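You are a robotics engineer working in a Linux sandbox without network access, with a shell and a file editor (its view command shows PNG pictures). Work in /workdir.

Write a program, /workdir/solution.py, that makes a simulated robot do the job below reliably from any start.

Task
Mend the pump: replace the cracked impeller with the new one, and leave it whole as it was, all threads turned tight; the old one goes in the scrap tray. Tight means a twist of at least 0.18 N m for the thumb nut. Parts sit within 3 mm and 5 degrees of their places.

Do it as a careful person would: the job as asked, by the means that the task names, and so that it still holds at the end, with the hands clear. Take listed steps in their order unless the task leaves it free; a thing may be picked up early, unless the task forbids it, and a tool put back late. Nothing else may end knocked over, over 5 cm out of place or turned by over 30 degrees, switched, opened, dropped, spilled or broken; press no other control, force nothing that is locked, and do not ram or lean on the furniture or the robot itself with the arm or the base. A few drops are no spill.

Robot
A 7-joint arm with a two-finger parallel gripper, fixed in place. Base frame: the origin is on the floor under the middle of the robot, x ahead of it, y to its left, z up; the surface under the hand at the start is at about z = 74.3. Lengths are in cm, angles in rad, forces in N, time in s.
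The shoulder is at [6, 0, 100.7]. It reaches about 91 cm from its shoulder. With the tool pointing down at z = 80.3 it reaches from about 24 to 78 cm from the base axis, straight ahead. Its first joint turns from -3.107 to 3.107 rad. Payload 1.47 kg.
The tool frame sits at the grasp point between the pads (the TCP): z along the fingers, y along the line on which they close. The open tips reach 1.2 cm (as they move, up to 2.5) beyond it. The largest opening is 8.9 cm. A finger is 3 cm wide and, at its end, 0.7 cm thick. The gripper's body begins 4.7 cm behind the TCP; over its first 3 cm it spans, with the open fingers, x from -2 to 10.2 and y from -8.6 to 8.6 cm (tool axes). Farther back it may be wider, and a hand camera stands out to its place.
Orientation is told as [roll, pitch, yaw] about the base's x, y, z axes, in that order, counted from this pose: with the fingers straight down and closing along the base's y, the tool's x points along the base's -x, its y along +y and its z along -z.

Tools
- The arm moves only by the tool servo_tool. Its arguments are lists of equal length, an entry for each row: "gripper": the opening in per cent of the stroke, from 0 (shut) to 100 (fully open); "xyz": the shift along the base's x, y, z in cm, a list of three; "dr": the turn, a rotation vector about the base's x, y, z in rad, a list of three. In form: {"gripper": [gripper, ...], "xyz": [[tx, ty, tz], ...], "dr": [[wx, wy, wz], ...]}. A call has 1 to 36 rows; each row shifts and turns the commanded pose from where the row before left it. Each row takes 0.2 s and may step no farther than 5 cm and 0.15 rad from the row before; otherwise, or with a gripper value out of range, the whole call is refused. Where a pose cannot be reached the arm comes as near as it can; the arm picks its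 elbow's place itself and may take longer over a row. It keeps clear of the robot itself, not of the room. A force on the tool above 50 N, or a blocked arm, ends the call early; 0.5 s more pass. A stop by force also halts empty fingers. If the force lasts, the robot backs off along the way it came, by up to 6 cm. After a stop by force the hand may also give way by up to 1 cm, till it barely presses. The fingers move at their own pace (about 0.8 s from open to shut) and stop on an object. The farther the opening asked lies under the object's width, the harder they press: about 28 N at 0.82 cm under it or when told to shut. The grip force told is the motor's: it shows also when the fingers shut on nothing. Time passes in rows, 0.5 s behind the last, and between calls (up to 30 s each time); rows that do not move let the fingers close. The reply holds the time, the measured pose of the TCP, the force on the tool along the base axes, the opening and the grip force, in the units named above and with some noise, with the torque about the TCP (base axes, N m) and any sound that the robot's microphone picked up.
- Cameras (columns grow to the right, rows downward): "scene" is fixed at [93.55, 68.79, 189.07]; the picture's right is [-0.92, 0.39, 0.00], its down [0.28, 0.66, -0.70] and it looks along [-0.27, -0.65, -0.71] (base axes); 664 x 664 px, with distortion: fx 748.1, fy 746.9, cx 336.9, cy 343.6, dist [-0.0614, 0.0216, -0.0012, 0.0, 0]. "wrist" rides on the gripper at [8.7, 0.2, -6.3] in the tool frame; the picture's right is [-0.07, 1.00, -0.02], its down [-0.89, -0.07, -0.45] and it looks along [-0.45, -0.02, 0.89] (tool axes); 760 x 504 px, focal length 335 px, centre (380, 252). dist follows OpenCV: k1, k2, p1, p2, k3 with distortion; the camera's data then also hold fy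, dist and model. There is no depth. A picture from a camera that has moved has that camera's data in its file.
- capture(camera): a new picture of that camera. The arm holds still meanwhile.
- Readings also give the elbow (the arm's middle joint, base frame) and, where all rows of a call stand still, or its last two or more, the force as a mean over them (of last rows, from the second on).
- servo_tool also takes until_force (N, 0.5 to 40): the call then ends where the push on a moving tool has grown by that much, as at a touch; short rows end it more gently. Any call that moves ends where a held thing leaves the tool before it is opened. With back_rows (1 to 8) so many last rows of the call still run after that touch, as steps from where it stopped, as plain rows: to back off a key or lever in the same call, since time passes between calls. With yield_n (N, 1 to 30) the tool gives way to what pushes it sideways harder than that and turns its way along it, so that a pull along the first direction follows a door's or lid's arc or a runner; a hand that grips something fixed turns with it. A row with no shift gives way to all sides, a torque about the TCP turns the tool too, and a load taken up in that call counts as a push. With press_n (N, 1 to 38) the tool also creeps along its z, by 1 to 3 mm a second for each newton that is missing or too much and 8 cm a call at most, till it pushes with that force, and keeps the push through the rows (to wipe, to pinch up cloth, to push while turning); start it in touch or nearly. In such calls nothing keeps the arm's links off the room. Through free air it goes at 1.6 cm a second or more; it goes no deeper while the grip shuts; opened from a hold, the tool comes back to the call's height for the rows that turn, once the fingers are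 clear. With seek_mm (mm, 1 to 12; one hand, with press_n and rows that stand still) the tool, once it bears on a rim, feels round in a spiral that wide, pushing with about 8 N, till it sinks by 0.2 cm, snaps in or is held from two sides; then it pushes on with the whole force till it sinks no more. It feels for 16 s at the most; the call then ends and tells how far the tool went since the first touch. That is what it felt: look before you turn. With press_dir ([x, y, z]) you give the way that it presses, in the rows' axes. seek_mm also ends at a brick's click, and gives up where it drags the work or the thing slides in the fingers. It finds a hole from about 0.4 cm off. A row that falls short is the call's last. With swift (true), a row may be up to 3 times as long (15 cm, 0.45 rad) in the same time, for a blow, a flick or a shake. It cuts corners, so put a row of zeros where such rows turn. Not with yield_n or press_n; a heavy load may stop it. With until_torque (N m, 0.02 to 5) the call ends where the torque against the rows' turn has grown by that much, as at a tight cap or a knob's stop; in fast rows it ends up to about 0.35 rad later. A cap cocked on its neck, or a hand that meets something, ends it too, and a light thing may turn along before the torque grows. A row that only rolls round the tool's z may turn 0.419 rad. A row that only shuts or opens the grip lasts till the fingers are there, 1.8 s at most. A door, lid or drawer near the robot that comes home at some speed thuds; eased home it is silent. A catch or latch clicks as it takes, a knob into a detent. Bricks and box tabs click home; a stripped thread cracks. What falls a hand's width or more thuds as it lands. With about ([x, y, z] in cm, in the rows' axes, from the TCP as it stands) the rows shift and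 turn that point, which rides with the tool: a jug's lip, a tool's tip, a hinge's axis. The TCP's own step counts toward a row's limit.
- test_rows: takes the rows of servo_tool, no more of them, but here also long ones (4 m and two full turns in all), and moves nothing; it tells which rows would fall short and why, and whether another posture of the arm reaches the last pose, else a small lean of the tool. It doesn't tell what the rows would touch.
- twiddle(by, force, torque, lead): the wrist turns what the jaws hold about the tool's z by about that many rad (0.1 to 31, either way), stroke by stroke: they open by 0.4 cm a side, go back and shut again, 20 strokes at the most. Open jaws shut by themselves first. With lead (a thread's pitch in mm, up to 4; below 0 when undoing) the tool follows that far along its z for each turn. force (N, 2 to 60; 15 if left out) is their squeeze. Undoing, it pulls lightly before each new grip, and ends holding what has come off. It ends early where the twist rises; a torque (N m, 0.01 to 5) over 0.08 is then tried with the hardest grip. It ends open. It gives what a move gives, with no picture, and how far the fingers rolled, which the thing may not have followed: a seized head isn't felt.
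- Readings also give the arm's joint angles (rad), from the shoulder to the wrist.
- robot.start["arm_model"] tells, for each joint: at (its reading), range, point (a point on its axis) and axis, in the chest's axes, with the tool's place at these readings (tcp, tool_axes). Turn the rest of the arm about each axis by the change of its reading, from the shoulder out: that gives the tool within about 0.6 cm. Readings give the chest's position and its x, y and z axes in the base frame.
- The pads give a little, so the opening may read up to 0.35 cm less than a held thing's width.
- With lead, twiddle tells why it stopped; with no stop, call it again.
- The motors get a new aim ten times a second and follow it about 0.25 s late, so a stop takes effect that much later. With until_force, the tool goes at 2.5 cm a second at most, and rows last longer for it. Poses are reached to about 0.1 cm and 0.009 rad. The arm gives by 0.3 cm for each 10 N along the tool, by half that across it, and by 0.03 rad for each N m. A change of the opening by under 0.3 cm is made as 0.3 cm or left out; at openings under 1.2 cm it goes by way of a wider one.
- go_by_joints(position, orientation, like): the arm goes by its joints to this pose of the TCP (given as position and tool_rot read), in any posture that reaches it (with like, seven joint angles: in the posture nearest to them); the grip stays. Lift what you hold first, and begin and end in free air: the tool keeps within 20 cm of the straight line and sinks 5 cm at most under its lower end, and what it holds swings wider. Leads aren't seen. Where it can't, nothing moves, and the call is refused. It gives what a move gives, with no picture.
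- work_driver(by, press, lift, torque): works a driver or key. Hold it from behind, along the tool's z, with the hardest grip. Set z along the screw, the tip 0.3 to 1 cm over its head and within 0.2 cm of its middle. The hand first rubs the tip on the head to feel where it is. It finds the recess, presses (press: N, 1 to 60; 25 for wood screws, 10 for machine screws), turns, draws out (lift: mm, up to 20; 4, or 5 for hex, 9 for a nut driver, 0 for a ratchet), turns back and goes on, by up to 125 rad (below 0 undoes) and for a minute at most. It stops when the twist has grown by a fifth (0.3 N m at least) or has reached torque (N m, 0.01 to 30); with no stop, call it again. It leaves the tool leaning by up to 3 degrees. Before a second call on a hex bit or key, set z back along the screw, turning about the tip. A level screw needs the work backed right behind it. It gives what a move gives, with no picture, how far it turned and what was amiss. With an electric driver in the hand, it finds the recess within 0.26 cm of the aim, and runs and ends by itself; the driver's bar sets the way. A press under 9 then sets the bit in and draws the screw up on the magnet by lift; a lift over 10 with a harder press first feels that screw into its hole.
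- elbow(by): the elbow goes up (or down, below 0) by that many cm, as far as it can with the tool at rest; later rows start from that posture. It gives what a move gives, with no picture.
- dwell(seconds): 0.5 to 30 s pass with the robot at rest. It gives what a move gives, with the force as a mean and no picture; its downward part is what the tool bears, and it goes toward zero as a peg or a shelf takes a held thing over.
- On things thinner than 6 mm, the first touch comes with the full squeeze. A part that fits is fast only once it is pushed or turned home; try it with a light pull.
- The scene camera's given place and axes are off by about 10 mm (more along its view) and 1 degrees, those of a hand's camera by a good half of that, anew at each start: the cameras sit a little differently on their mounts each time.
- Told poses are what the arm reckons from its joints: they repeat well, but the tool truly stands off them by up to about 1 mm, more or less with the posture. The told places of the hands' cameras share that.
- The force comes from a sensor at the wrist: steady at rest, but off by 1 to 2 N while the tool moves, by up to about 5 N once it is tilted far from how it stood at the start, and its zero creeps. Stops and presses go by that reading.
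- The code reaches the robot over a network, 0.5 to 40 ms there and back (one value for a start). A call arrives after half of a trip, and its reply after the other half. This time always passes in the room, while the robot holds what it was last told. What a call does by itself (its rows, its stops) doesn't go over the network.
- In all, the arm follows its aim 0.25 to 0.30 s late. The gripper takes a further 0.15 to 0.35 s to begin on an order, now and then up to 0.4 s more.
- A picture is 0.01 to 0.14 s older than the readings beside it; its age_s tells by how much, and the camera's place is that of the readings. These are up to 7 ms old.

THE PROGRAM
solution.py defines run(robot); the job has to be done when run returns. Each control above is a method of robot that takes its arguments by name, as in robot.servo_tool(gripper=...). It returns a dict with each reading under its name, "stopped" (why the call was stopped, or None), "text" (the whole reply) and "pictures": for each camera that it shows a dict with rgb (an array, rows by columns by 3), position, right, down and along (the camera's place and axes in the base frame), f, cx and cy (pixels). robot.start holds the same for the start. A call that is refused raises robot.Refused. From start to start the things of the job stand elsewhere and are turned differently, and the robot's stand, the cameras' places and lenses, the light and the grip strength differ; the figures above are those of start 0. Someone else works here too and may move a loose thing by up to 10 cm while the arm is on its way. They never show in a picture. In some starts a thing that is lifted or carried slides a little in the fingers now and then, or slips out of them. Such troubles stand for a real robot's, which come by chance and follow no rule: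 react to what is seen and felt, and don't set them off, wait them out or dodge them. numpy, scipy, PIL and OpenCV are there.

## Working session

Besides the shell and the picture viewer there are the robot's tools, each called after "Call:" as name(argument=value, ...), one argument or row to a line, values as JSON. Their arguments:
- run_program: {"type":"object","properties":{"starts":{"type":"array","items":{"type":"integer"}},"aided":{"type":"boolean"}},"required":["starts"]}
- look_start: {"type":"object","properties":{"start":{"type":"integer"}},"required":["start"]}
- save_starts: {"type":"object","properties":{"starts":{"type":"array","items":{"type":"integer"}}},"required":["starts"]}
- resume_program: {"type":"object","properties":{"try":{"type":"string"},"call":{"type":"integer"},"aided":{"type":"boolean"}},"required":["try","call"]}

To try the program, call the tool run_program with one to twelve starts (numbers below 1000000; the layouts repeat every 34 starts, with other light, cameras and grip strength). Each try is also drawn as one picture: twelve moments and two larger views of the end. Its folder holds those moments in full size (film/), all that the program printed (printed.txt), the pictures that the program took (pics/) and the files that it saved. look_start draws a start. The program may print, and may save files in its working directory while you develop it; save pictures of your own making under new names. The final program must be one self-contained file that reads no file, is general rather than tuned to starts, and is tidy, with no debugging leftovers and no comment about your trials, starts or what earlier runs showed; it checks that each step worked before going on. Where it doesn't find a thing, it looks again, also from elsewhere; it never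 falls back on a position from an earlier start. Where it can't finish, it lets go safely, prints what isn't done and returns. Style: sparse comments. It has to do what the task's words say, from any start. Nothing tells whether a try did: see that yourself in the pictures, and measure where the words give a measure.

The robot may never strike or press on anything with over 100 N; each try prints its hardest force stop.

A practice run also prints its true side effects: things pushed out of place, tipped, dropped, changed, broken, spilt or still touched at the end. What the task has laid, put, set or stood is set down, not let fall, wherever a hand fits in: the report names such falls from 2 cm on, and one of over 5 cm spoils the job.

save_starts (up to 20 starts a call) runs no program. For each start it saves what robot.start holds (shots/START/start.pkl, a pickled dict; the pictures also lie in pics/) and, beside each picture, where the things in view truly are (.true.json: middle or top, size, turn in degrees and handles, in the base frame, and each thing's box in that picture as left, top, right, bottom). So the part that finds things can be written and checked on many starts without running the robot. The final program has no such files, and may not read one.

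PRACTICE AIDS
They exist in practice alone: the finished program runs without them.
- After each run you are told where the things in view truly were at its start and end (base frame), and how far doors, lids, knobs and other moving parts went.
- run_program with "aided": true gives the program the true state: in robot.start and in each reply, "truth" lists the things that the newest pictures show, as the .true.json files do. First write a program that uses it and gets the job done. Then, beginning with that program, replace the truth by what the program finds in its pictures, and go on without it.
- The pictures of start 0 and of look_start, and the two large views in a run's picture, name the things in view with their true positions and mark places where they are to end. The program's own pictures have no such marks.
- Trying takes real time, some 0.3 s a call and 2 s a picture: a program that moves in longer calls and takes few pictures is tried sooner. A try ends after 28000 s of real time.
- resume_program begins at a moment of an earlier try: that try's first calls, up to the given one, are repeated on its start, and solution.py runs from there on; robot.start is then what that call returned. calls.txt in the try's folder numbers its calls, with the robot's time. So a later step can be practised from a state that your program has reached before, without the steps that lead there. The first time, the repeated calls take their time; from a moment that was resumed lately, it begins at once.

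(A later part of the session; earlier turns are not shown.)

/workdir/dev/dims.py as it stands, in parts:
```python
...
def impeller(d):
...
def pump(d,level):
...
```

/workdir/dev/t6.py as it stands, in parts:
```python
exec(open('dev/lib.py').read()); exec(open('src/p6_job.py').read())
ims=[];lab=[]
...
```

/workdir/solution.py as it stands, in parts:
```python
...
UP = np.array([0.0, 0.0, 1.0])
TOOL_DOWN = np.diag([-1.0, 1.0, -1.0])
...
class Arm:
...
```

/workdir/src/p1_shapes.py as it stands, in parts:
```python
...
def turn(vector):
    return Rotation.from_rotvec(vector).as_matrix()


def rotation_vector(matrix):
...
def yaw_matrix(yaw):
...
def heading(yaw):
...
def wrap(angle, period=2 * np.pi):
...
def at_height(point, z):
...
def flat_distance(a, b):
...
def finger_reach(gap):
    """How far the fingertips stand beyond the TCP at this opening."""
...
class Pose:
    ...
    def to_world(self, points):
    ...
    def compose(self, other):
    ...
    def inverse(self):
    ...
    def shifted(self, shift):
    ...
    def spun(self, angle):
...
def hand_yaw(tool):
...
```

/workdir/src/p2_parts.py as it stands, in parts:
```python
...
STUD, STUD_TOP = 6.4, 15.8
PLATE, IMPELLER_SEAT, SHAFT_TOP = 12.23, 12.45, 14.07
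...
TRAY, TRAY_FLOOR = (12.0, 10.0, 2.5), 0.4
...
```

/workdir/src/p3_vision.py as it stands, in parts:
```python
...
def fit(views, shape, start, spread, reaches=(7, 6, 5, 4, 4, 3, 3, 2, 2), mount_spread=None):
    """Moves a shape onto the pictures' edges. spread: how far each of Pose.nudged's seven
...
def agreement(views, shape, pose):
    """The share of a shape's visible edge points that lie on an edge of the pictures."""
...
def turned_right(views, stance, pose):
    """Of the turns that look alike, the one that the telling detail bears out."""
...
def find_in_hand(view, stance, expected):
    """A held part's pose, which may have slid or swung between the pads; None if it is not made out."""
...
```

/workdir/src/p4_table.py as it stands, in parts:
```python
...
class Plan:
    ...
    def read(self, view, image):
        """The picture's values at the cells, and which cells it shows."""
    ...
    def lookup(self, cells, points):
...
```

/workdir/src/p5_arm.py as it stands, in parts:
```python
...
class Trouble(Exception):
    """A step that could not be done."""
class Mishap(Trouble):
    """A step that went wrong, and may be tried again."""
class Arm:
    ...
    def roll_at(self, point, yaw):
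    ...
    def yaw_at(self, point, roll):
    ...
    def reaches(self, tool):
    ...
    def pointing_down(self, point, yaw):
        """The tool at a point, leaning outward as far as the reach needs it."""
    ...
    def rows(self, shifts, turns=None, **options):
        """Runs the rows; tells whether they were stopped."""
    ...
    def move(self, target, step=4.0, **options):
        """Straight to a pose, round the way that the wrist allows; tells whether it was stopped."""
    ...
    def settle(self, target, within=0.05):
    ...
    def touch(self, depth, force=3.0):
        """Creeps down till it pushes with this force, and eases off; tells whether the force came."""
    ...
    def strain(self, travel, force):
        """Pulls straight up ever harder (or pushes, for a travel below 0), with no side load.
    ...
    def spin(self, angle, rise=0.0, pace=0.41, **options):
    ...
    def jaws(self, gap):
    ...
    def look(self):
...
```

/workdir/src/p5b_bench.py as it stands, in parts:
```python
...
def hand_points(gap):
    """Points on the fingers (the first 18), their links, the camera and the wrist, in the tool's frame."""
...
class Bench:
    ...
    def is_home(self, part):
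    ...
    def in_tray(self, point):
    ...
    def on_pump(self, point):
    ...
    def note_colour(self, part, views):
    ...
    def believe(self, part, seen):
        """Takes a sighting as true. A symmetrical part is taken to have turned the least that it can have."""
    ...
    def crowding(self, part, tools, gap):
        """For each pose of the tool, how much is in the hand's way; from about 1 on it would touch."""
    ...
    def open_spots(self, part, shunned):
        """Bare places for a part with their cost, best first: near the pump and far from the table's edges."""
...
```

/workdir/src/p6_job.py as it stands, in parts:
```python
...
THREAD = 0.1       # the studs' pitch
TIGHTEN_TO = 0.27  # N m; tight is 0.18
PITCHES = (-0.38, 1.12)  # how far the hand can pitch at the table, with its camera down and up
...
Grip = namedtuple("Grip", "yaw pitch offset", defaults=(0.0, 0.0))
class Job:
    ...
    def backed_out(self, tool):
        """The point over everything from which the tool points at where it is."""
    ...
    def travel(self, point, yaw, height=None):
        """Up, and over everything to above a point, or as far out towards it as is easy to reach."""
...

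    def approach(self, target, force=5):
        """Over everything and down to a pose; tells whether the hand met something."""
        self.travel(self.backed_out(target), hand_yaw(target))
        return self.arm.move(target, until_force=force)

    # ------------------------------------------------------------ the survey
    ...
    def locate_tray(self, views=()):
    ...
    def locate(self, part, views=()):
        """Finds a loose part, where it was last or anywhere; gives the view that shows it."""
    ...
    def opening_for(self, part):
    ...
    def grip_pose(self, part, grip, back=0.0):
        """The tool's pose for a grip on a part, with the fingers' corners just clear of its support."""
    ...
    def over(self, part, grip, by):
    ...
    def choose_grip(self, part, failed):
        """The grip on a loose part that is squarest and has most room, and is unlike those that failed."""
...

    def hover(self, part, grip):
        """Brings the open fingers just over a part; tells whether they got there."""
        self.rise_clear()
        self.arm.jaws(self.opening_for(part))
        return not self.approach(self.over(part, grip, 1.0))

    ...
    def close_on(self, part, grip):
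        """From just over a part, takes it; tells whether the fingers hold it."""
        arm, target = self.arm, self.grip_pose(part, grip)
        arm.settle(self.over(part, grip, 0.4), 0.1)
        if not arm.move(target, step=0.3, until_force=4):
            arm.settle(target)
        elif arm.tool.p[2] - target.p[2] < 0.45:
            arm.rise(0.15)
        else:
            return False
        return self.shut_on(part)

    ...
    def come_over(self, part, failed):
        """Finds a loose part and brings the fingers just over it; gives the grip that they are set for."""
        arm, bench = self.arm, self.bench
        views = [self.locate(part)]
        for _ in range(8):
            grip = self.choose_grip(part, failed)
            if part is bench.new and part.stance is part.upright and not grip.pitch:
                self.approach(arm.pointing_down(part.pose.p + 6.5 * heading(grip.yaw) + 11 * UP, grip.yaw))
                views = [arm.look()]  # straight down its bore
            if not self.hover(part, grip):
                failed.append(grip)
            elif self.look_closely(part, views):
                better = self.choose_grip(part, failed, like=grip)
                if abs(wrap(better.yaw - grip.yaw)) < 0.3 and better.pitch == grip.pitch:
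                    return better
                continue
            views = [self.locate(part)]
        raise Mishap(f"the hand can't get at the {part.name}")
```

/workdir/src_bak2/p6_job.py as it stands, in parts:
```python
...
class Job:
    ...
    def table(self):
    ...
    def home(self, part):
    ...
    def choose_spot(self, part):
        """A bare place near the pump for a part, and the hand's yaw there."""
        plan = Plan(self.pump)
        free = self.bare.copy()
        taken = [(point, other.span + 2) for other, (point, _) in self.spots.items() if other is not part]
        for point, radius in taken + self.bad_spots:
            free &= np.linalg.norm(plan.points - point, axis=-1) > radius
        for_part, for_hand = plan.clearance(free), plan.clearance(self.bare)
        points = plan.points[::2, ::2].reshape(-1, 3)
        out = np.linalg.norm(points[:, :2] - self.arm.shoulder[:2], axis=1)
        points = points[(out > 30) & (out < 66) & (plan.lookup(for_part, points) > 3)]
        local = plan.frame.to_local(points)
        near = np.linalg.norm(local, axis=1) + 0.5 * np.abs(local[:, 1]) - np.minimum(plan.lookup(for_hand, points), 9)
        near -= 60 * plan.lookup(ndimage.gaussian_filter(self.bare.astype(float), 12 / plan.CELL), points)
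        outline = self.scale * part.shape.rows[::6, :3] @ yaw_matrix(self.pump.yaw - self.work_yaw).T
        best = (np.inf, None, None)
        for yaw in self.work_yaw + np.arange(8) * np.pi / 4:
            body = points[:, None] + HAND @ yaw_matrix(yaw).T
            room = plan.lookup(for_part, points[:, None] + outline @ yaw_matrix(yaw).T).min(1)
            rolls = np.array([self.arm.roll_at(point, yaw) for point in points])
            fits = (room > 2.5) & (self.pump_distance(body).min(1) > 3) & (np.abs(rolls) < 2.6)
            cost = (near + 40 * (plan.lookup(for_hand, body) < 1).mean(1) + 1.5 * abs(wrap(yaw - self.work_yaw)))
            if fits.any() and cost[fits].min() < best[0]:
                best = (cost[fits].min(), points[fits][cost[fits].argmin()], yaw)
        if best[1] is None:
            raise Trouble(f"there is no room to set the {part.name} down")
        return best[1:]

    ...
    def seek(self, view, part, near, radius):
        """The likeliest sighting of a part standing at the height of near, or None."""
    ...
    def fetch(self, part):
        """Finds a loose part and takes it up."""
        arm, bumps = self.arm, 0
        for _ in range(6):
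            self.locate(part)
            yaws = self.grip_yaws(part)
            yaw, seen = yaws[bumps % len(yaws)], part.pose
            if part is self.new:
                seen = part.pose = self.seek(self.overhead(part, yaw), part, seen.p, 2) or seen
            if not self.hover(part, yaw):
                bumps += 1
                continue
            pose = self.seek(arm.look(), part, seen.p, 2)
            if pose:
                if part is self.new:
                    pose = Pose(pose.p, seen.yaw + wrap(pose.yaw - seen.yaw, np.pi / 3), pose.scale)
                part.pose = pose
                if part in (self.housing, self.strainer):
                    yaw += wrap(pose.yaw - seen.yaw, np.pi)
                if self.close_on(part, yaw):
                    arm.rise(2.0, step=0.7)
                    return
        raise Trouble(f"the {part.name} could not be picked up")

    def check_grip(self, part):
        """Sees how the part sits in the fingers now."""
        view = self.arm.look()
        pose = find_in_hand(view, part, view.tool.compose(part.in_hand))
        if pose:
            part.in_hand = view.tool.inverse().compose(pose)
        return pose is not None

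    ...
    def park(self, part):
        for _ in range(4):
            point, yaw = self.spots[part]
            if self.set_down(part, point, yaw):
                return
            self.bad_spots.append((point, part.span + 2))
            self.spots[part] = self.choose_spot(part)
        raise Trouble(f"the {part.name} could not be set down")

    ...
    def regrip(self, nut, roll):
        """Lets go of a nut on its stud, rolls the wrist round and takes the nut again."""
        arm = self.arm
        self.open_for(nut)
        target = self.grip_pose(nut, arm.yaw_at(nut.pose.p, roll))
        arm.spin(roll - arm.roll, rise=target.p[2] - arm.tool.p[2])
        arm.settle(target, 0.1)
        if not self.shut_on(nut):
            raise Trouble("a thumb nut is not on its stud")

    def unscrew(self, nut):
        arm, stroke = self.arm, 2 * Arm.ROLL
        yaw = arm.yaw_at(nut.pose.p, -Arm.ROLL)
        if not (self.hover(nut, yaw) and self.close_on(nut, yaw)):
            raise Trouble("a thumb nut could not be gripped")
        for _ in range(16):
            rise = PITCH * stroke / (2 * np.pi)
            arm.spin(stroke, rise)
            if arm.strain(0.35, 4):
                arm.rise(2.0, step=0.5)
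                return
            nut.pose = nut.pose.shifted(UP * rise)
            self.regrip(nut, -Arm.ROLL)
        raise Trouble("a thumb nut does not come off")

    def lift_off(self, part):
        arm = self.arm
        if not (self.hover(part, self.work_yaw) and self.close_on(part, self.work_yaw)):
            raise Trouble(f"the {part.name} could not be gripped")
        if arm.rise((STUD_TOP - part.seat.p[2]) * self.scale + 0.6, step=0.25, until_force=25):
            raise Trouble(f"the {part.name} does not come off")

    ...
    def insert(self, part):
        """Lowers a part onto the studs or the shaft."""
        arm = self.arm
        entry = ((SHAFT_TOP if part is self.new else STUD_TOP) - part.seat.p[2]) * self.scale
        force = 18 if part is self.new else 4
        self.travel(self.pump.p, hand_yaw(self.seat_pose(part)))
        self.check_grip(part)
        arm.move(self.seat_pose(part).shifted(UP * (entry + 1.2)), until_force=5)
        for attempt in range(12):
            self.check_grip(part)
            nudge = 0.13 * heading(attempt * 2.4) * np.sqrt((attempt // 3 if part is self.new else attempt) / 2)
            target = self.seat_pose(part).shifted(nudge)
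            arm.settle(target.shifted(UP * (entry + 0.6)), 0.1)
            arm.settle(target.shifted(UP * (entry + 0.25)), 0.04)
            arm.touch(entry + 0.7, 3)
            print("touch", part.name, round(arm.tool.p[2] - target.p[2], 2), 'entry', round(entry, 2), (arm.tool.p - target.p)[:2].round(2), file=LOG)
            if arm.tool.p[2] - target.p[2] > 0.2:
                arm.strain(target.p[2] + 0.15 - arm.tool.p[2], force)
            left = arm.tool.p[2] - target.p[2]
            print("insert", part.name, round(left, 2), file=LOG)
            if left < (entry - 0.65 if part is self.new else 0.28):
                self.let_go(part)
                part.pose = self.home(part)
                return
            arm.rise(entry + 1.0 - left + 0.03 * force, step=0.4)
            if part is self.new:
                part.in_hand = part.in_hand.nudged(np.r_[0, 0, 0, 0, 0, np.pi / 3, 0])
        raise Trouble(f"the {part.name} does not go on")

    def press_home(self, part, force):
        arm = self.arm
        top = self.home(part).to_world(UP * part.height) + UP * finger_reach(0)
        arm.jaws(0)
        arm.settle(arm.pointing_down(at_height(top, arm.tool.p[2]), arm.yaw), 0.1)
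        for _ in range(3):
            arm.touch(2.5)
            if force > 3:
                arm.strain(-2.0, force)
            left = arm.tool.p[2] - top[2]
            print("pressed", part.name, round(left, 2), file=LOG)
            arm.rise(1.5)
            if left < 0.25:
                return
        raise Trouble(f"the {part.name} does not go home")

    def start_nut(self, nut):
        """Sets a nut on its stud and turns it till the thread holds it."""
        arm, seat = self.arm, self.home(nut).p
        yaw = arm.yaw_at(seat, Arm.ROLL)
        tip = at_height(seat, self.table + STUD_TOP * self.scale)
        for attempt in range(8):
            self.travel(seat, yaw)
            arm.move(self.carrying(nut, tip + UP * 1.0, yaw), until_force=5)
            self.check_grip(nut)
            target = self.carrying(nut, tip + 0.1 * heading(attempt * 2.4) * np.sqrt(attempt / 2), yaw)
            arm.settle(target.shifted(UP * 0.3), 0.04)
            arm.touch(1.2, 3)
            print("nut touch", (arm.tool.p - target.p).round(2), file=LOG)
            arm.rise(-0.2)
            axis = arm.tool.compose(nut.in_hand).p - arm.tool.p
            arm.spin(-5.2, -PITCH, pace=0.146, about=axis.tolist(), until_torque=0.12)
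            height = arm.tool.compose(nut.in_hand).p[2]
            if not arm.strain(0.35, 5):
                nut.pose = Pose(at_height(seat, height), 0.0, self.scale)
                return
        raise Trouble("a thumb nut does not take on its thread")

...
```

```bash
cd /workdir && python - <<'E'
s=open('src/p6_job.py').read()
s=s.replace('''        """Over everything and down to a pose; tells whether the hand met something."""
        self.travel(self.backed_out(target), hand_yaw(target))
        return self.arm.move(target, until_force=force)
''','''        """To a pose, over everything unless it is close by; tells whether the hand met something."""
        tool = self.arm.tool
        if np.linalg.norm(target.p - tool.p) > 2.5 or np.linalg.norm(rotation_vector(target.R @ tool.R.T)) > 0.3:
            self.travel(self.backed_out(target), hand_yaw(target))
        return self.arm.move(target, until_force=6)
''').replace("def approach(self, target, force=5)","def approach(self, target)")
s=s[:s.index('    def hover(')]+'''    def hover(self, part, grip):
        """Brings the open fingers just over a part; tells whether they got there."""
        self.arm.jaws(self.opening_for(part))
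        return not self.approach(self.over(part, grip, 1.0))

    def look_down_bore(self, impeller, yaw):
        arm = self.arm
        tool = arm.pointing_down(impeller.pose.p + 6.5 * heading(yaw) + 11 * UP, yaw)
        self.travel(tool.p, yaw)
        if self.bench.crowding(impeller, [tool], arm.gap)[0] < 0.6 or tool.p[2] > self.bench.top + 4:
            arm.move(tool, until_force=6)
        return arm.look()

    def look_closely(self, part, views):
        """From just over a part, sees how it lies; tells whether it is there."""
        view = self.arm.look()
        seen = self.bench.seek(view, part, part.pose.p)
        if seen.merit < LIKELY:
            part.misses.append(part.pose.p)
            return False
        self.bench.believe(part, seen._replace(pose=turned_right(views + [view], seen.stance, seen.pose)))
        return True

    def come_over(self, part, failed):
        """Finds a loose part and brings the fingers just over it; gives the grip that they are set for."""
        views = []
        for _ in range(8):
            views = views or [self.locate(part)]
            grip, stance, pose = self.choose_grip(part, failed), part.stance, part.pose
            if stance is self.bench.new.upright:
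                views = [self.look_down_bore(part, grip.yaw)]
            if not self.hover(part, grip):
                failed.append(grip)
                views = []
            elif not self.look_closely(part, views):
                views = []
            elif part.stance is stance and flat_distance(part.pose.p, pose.p) < 1:
                period = min(stance.period / len(stance.aliases), np.pi)
                turned = period and wrap(part.pose.yaw - pose.yaw, period)
                if abs(turned) < 0.25:
                    return grip._replace(yaw=grip.yaw + turned)
        raise Mishap(f"the hand can't get at the {part.name}")

    def close_on(self, part, grip):
        """From just over a part, takes it; tells whether the fingers hold it."""
        arm, target = self.arm, self.grip_pose(part, grip)
        arm.settle(self.over(part, grip, 0.4), 0.1)
        if not arm.move(target, step=0.3, until_force=4):
            arm.settle(target)
        elif arm.tool.p[2] - target.p[2] < 0.45:
            arm.rise(0.15)
        else:
            return False
        return self.shut_on(part)

    def shut_on(self, part):
        arm = self.arm
        arm.jaws(0)
        if not 0.5 < arm.gap / (part.stance.width * self.scale) < 1.2:
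            arm.jaws(self.opening_for(part))
            return False
        arm.held, part.in_hand = part, arm.tool.inverse().compose(part.pose)
        return True

    def pick(self, part, to_fit=False):
        """Takes a loose part up: as it lies, or, to fit it, the right way up and squarely."""
        failed = []
        for _ in range(12):
            grip = self.come_over(part, failed)
            if to_fit and part.stance.tilt and self.turn_over(part):
                continue
            if not self.close_on(part, grip):
                failed.append(grip)
                continue
            if self.arm.move(self.grip_pose(part, grip, 4), step=0.7, until_force=25):
                self.let_go(part)
            elif not to_fit or self.is_square(part):
                return
            else:
                self.park(part)
                failed = []
        raise Mishap(f"the {part.name} could not be picked up")

    def check_grip(self, part):
        """Sees how the part sits in the fingers now."""
        view = self.arm.look()
        pose = find_in_hand(view, part.stance, view.tool.compose(part.in_hand))
        if pose:
            part.in_hand = view.tool.inverse().compose(pose)

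    def is_square(self, part):
        return part.stance is part.upright and np.pi - part.in_hand.tilt < (0.1 if part in self.bench.nuts else 0.2)

    # ------------------------------------------------------------ turning a part over

    def turning_yaws(self, point):
        """The hand has room to lie low only across the line from the shoulder."""
        return [self.arm.yaw_at(point, side * (np.pi / 2 + off)) for off in (0, 0.25, -0.25) for side in (-1, 1)]

    def turning_poses(self, part, point, yaw):
        """The tool's poses for taking a toppled part by the fingers' low corner, and for laying it down."""
        stance = part.stance
        lay = PITCHES[0] - 0.085 * max(stance.span - 1.5, 0)
        take = min(PITCHES[1], lay + stance.tilt)
        heel = np.array([-1.5, 0, finger_reach(stance.width * self.scale)]) + 0.17 * stance.width * np.array([1, 0, -1])
        laid = -((stance.shape.rows[:, :3] - UP * stance.waist) @ turn([0, lay - take, 0])[2]).min()
        tools = [Pose(point + UP * height * self.scale, yaw_matrix(yaw) @ TOOL_DOWN @ turn([0, pitch, 0]))
                 for pitch, height in ((take, stance.waist), (lay, laid))]
        return [Pose(tool.to_world(-heel), tool.R) for tool in tools]

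    def turning_cost(self, part, places):
        tools = [tool for point, yaw in places for tool in self.turning_poses(part, point, yaw)]
        cost = self.bench.crowding(part, tools, self.opening_for(part))
        return (cost + [5 * (not self.arm.reaches(tool)) for tool in tools]).reshape(-1, 2).max(1)

    def turn_over(self, part):
        """Gives a toppled part a quarter turn towards upright; tells whether there was room to try."""
        arm, stance, point = self.arm, part.stance, part.pose.p
        yaws = part.pose.yaw + np.arange(0, 6, stance.period) if stance.period else self.turning_yaws(point)
        cost = self.turning_cost(part, [(point, yaw) for yaw in yaws])
        cost += [5 * (abs(abs(arm.roll_at(point, yaw)) - np.pi / 2) > 0.55) for yaw in yaws]
        if cost.min() > 0.8 or point[2] > self.bench.table + 0.3:
            return False
        take, lay = self.turning_poses(part, point, yaws[cost.argmin()])
        if not self.hover(part, Grip(hand_yaw(take))) or arm.move(take.shifted(UP * 3), until_force=12):
            return False
        arm.settle(take.shifted(UP * 1.5), 0.1)
        if arm.touch(1.5):
            arm.rise(0.15)
        if self.shut_on(part):
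            arm.rise(stance.span + 1)
            arm.move(lay.shifted(UP * 2))
            arm.touch(3)
            arm.jaws(self.opening_for(part))
            self.robot.dwell(seconds=1)
        arm.rise(4, step=0.7)
        return True

    # ------------------------------------------------------------ setting a part down

    def carrying(self, part, point, yaw):
        """The tool's pose for holding a part level at a point, leaning only where the reach needs it."""
        turned = Pose(point, yaw_matrix(yaw) @ TOOL_DOWN).compose(part.in_hand).yaw
        tool = Pose(point, turned, self.scale).compose(part.in_hand.inverse())
        lean = self.arm.pointing_down(tool.p, 0.0).R @ TOOL_DOWN
        return Pose(point + lean @ (tool.p - point), lean @ tool.R)

    def lowest(self, part, tool):
        foot = tool.compose(part.in_hand).to_world(part.stance.shape.rows[:, :3] * [1, 1, 0])
        return min(foot[:, 2].min(), tool.to_world(hand_points(self.arm.gap))[:, 2].min())

    def level_yaws(self, point):
        return [yaw for yaw in self.work_yaw + np.arange(8) * np.pi / 4 if abs(self.arm.roll_at(point, yaw)) < 2.6]

    def placing_cost(self, part, places):
        tools = [self.carrying(part, point, yaw) for point, yaw in places]
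        turns = np.abs(wrap(np.array([yaw for _, yaw in places]) - self.arm.yaw))
        return self.bench.crowding(part, tools, self.opening_for(part)) + 0.03 * turns

    def choose_spot(self, part, shunned):
        """A place on the table for the held part, and the hand's yaw there."""
        bench, stance = self.bench, part.stance
        points, site_cost, room = bench.open_spots(part, shunned)
        yaws, hand_cost = (self.turning_yaws, self.turning_cost) if stance.tilt else (self.level_yaws, self.placing_cost)
        places = [(point, yaw) for point in points for yaw in yaws(point)]
        if not places:
            raise Trouble(f"there is no room to set the {part.name} down")
        outlines = [self.carrying(part, *place).compose(part.in_hand).to_world(stance.shape.rows[::6, :3]) for place in places]
        cost = hand_cost(part, places) + bench.plan.lookup(site_cost, [point for point, _ in places])
        cost += 0.3 * np.maximum(2.5 - bench.plan.lookup(room, outlines).min(1), 0) ** 2
        return places[cost.argmin()]

    def let_go(self, part):
        arm = self.arm
        pose = arm.tool.compose(part.in_hand)
        part.pose = Pose(pose.p, pose.yaw, self.scale)
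        arm.jaws(self.opening_for(part))
        back = pose.p[2] + part.stance.height * self.scale + 3.5 - arm.tool.p[2]
        arm.move(Pose(arm.tool.to_world(-UP * back), arm.tool.R), step=0.7)

    def set_down(self, part, point, yaw, slack):
        """Lowers the part till it stands; keeps hold of it if it meets something higher than slack."""
        arm = self.arm
        self.travel(point, yaw)
        self.check_grip(part)
        above = self.carrying(part, point + UP, yaw)
        above = above.shifted(UP * (point[2] + 1.2 - self.lowest(part, above)))
        stands = arm.move(above, until_force=5) or arm.touch(3.5)
        if stands and self.lowest(part, arm.tool) - point[2] < slack:
            self.let_go(part)
            part.pose.p[2] = point[2]
            return True
        return False

    def park(self, part):
        shunned = []
        for slack in (0.6, 0.9, 1.4, 2.0):
            point, yaw = self.choose_spot(part, shunned)
            if self.set_down(part, point, yaw, slack):
                return
            shunned.append(point)
        raise Trouble(f"the {part.name} could not be set down")

    def scrap(self, part):
        bench = self.bench
        for slack in (1.2, 1.2, 1.5, 1.8):
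            self.locate_tray()
            point = bench.tray.p + UP * TRAY_FLOOR
            places = [(point, yaw) for yaw in self.level_yaws(point)]
            if self.set_down(part, *places[self.placing_cost(part, places).argmin()], slack):
                self.locate_tray()
                if flat_distance(bench.tray.p, point) > 2.5:
                    self.locate(part)
                if bench.in_tray(part.pose.p):
                    return
                break
        raise Mishap(f"the {part.name} is not in the tray")

    # ------------------------------------------------------------ stripping the pump

    def take_seated(self, part, yaw):
        if not (self.hover(part, Grip(yaw)) and self.close_on(part, Grip(yaw))):
            raise Mishap(f"the {part.name} could not be gripped")

    def regrip(self, nut, roll):
        """Lets go of a nut on its stud, rolls the wrist round and takes the nut again."""
        arm = self.arm
        arm.jaws(self.opening_for(nut))
        target = self.grip_pose(nut, Grip(arm.yaw_at(nut.pose.p, roll)))
        arm.spin(roll - arm.roll, rise=target.p[2] - arm.tool.p[2])
        arm.settle(target, 0.1)
        if not self.shut_on(nut):
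            raise Mishap("a thumb nut is not on its stud")

    def unscrew(self, nut):
        arm, stroke = self.arm, 2 * Arm.ROLL
        nut.pose = Pose(at_height(self.bench.home(nut).p, nut.pose.p[2]), 0.0, self.scale)
        self.take_seated(nut, arm.yaw_at(nut.pose.p, -Arm.ROLL))
        for _ in range(16):
            rise = THREAD * stroke / (2 * np.pi)
            arm.spin(stroke, rise)
            if arm.strain(0.35, 4):
                arm.rise(2.0, step=0.5)
                return
            nut.pose = nut.pose.shifted(UP * rise)
            self.regrip(nut, -Arm.ROLL)
        raise Trouble("a thumb nut does not come off")

    def lift_off(self, part):
        bench = self.bench
        part.pose = bench.home(part)
        self.take_seated(part, self.work_yaw)
        way = (STUD_TOP - part.seat.p[2]) * self.scale + 0.6
        if self.arm.rise(way, step=0.25, until_force=15) and not self.arm.strain(way, 38):
            raise Mishap(f"the {part.name} does not come off")

    def pull_off(self, old):
        """Pulls the old impeller off its shaft, noting how its bore is turned."""
        arm, bench = self.arm, self.bench
        old.pose = bench.home(old)
        views = [self.look_down_bore(old, self.work_yaw)]
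        self.hover(old, Grip(self.work_yaw))
        views.append(arm.look())
        shape = old.upright.shape
        poses = [fit(views, shape, old.pose.spun(angle), [0.1, 0.1, 0.1, 0, 0, 0.2, 0]) for angle in np.arange(-3, 3) * np.pi / 18]
        pose = turned_right(views, old.upright, max(poses, key=lambda pose: agreement(views, shape, pose)))
        if agreement(views, shape, pose) < LIKELY:
            raise Mishap("the cracked impeller is not on its shaft")
        old.seat = bench.new.seat = Pose(old.seat.p, pose.yaw - bench.pump.yaw)
        old.pose = bench.home(old)
        bench.note_colour(old, views)
        self.take_seated(old, self.work_yaw)
        if not arm.strain(1.8, 40):
            raise Mishap("the cracked impeller does not come off")
        arm.rise(2, step=0.3)

    # ------------------------------------------------------------ building it up

    def seat_pose(self, part):
        """The tool's pose that holds the part on its seat; the impeller fits both ways round."""
        turns = (0, np.pi) if part is self.bench.new else (0,)
        poses = [self.bench.home(part).spun(angle).compose(part.in_hand.inverse()) for angle in turns]
        return min(poses, key=lambda tool: abs(self.arm.roll_at(tool.p, hand_yaw(tool))))

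    def check_square(self, part):
        self.check_grip(part)
        if not self.is_square(part):
            raise Mishap(f"the {part.name} has swung in the fingers")

    def insert(self, part):
        """Lowers a part onto the studs or the shaft."""
        arm, bench = self.arm, self.bench
        keyed = part is bench.new
        entry = ((SHAFT_TOP if keyed else STUD_TOP) - part.seat.p[2]) * self.scale
        self.travel(bench.pump.p, hand_yaw(self.seat_pose(part)))
        self.check_square(part)
        arm.move(self.seat_pose(part).shifted(UP * (entry + 1.2)), until_force=5)
        for attempt in range(9):
            self.check_square(part)
            nudge = 0.13 * heading(attempt * 2.4) * np.sqrt((attempt // 3 if keyed else attempt) / 2)
            target = self.seat_pose(part).shifted(nudge)
            arm.settle(target.shifted(UP * (entry + 0.6)), 0.1)
            arm.settle(target.shifted(UP * (entry + 0.25)), 0.04)
            arm.touch(entry + 0.7)
            if arm.tool.p[2] - target.p[2] > 0.2:
                arm.strain(target.p[2] + 0.15 - arm.tool.p[2], 18 if keyed else 4)
            left = arm.tool.p[2] - target.p[2]
            if left < (entry - 0.65 if keyed else 0.28):
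                self.let_go(part)
                part.pose = bench.home(part)
                if not self.press_home(part, 36 if keyed else 8):
                    raise Mishap(f"the {part.name} does not go home")
                return
            arm.rise(entry + (1.5 if keyed else 1.1) - left, step=0.4)
            if keyed:
                part.in_hand = part.in_hand.spun(np.pi / 3)
        raise Mishap(f"the {part.name} does not go on")

    def press_home(self, part, force=0):
        """Pushes on a part's top with the shut fingers; tells whether it is then down on its seat."""
        arm = self.arm
        top = self.bench.home(part).to_world(UP * part.upright.height) + UP * finger_reach(0)
        if part is self.bench.housing:
            top = top + heading(arm.yaw)  # onto the rim of its inlet
        arm.jaws(0)
        arm.settle(arm.pointing_down(at_height(top, arm.tool.p[2]), arm.yaw), 0.1)
        for _ in range(3):
            arm.touch(2.5)
            if force:
                arm.strain(-2.0, force)
            left = arm.tool.p[2] - top[2]
            arm.rise(1.5)
            if abs(left) < 0.25:
                return True
        return False

    def start_nut(self, nut):
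        """Sets a nut on its stud and turns it till the thread holds it."""
        arm, seat = self.arm, self.bench.home(nut).p
        yaw = arm.yaw_at(seat, Arm.ROLL)
        tip = at_height(seat, self.bench.table + STUD_TOP * self.scale)
        for attempt in range(5):
            self.travel(seat, yaw)
            arm.move(self.carrying(nut, tip + UP * 1.0, yaw), until_force=5)
            self.check_square(nut)
            target = self.carrying(nut, tip + 0.1 * heading(attempt * 2.4) * np.sqrt(attempt / 2), yaw)
            arm.settle(target.shifted(UP * 0.3), 0.04)
            arm.touch(1.2)
            arm.rise(-0.2)
            axis = arm.tool.compose(nut.in_hand).p - arm.tool.p
            arm.spin(-5.2, -THREAD, pace=0.146, about=axis.tolist(), until_torque=0.12)
            height = arm.tool.compose(nut.in_hand).p[2]
            if not arm.strain(0.35, 5):
                nut.pose = Pose(at_height(seat, height), 0.0, self.scale)
                return
        raise Mishap("a thumb nut does not take on its thread")

    def screw_on(self, nut):
        arm, stroke = self.arm, 2 * Arm.ROLL
        self.start_nut(nut)
        for _ in range(14):
            self.regrip(nut, Arm.ROLL)
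            snug = arm.spin(-stroke, -THREAD * stroke / (2 * np.pi), pace=0.25, until_torque=0.1)
            nut.pose = nut.pose.shifted(-UP * THREAD * (Arm.ROLL - arm.roll) / (2 * np.pi))
            if snug:
                break
        self.let_go(nut)
        if not self.press_home(nut):
            self.unscrew(nut)
            raise Mishap("a thumb nut does not run down its thread")
        nut.pose = self.bench.home(nut)

    def tighten(self, nut):
        """Turns a nut till the twist has twice ended the stroke."""
        arm, stops = self.arm, 0
        nut.pose = self.bench.home(nut)
        self.take_seated(nut, arm.yaw_at(nut.pose.p, 1.5))
        for torque in np.repeat([TIGHTEN_TO, TIGHTEN_TO - 0.04], 3):
            arm.spin(-3.4, pace=0.1, until_torque=float(torque))
            stops += "torque" in str(arm.reading["stopped"])
            if stops == 2:
                self.let_go(nut)
                return
            self.regrip(nut, 1.5)
        raise Mishap("a thumb nut does not get tight")

    # ------------------------------------------------------------ the steps

    def free_hand(self):
        """Leaves a held part where it sticks, or else sets it down on the table."""
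        arm, part = self.arm, self.arm.held
        if part and arm.strain(1.0, 6):
            self.park(part)
        elif part:
            self.let_go(part)

    def persist(self, step, *arguments):
        for attempt in range(8):
            try:
                self.free_hand()
                return step(*arguments)
            except Mishap:
                if attempt == 7:
                    raise

    def take_off(self, part, loosen):
        bench = self.bench
        if part.disturbed:
            self.locate(part)
        part.disturbed = True
        if part.pose is None or bench.is_home(part):
            loosen(part)
        elif part is bench.old or bench.on_pump(part.pose.p) or bench.in_tray(part.pose.p):
            self.pick(part)
        else:
            return
        if part is bench.old:
            self.scrap(part)
        else:
            self.park(part)

    def put_on(self, part, fasten):
        self.pick(part, to_fit=True)
        fasten(part)

    def steps(self):
        bench, (first, second) = self.bench, self.bench.nuts
        return [("find the pump, the tray and the new impeller", self.survey),
                ("take off the first nut", self.take_off, first, self.unscrew),
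                ("take off the second nut", self.take_off, second, self.unscrew),
                ("take off the strainer", self.take_off, bench.strainer, self.lift_off),
                ("take off the housing", self.take_off, bench.housing, self.lift_off),
                ("scrap the cracked impeller", self.take_off, bench.old, self.pull_off),
                ("fit the new impeller", self.put_on, bench.new, self.insert),
                ("refit the housing", self.put_on, bench.housing, self.insert),
                ("refit the strainer", self.put_on, bench.strainer, self.insert),
                ("refit the first nut", self.put_on, first, self.screw_on),
                ("refit the second nut", self.put_on, second, self.screw_on),
                ("tighten the second nut", self.tighten, second),
                ("tighten the first nut", self.tighten, first)]

    def withdraw(self):
        arm = self.arm
        with suppress(Trouble, self.robot.Refused):
            self.free_hand()
        with suppress(Trouble, self.robot.Refused):
            if arm.held:
                arm.rise(-30, until_force=4)
                self.let_go(arm.held)
        with suppress(Trouble, self.robot.Refused):
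            if self.bench.pump:
                self.travel(arm.tool.p, arm.yaw, self.bench.top + 14)


E
s=s.replace('''    def persist(self, step, *arguments):''','''    def persist(self, step, *arguments):''')
open('src/p6_job.py','w').write(s)
E
echo
```

```text
  File "<stdin>", line 11
    s=s[:s.index('    def hover(')]+'''    def hover(self, part, grip):
                                    ^
SyntaxError: unterminated triple-quoted string literal (detected at line 464)
bash: syntax error near unexpected token `('
bash: `s=s.replace('''    def persist(self, step, *arguments):''','''    def persist(self, step, *arguments):''')'
```

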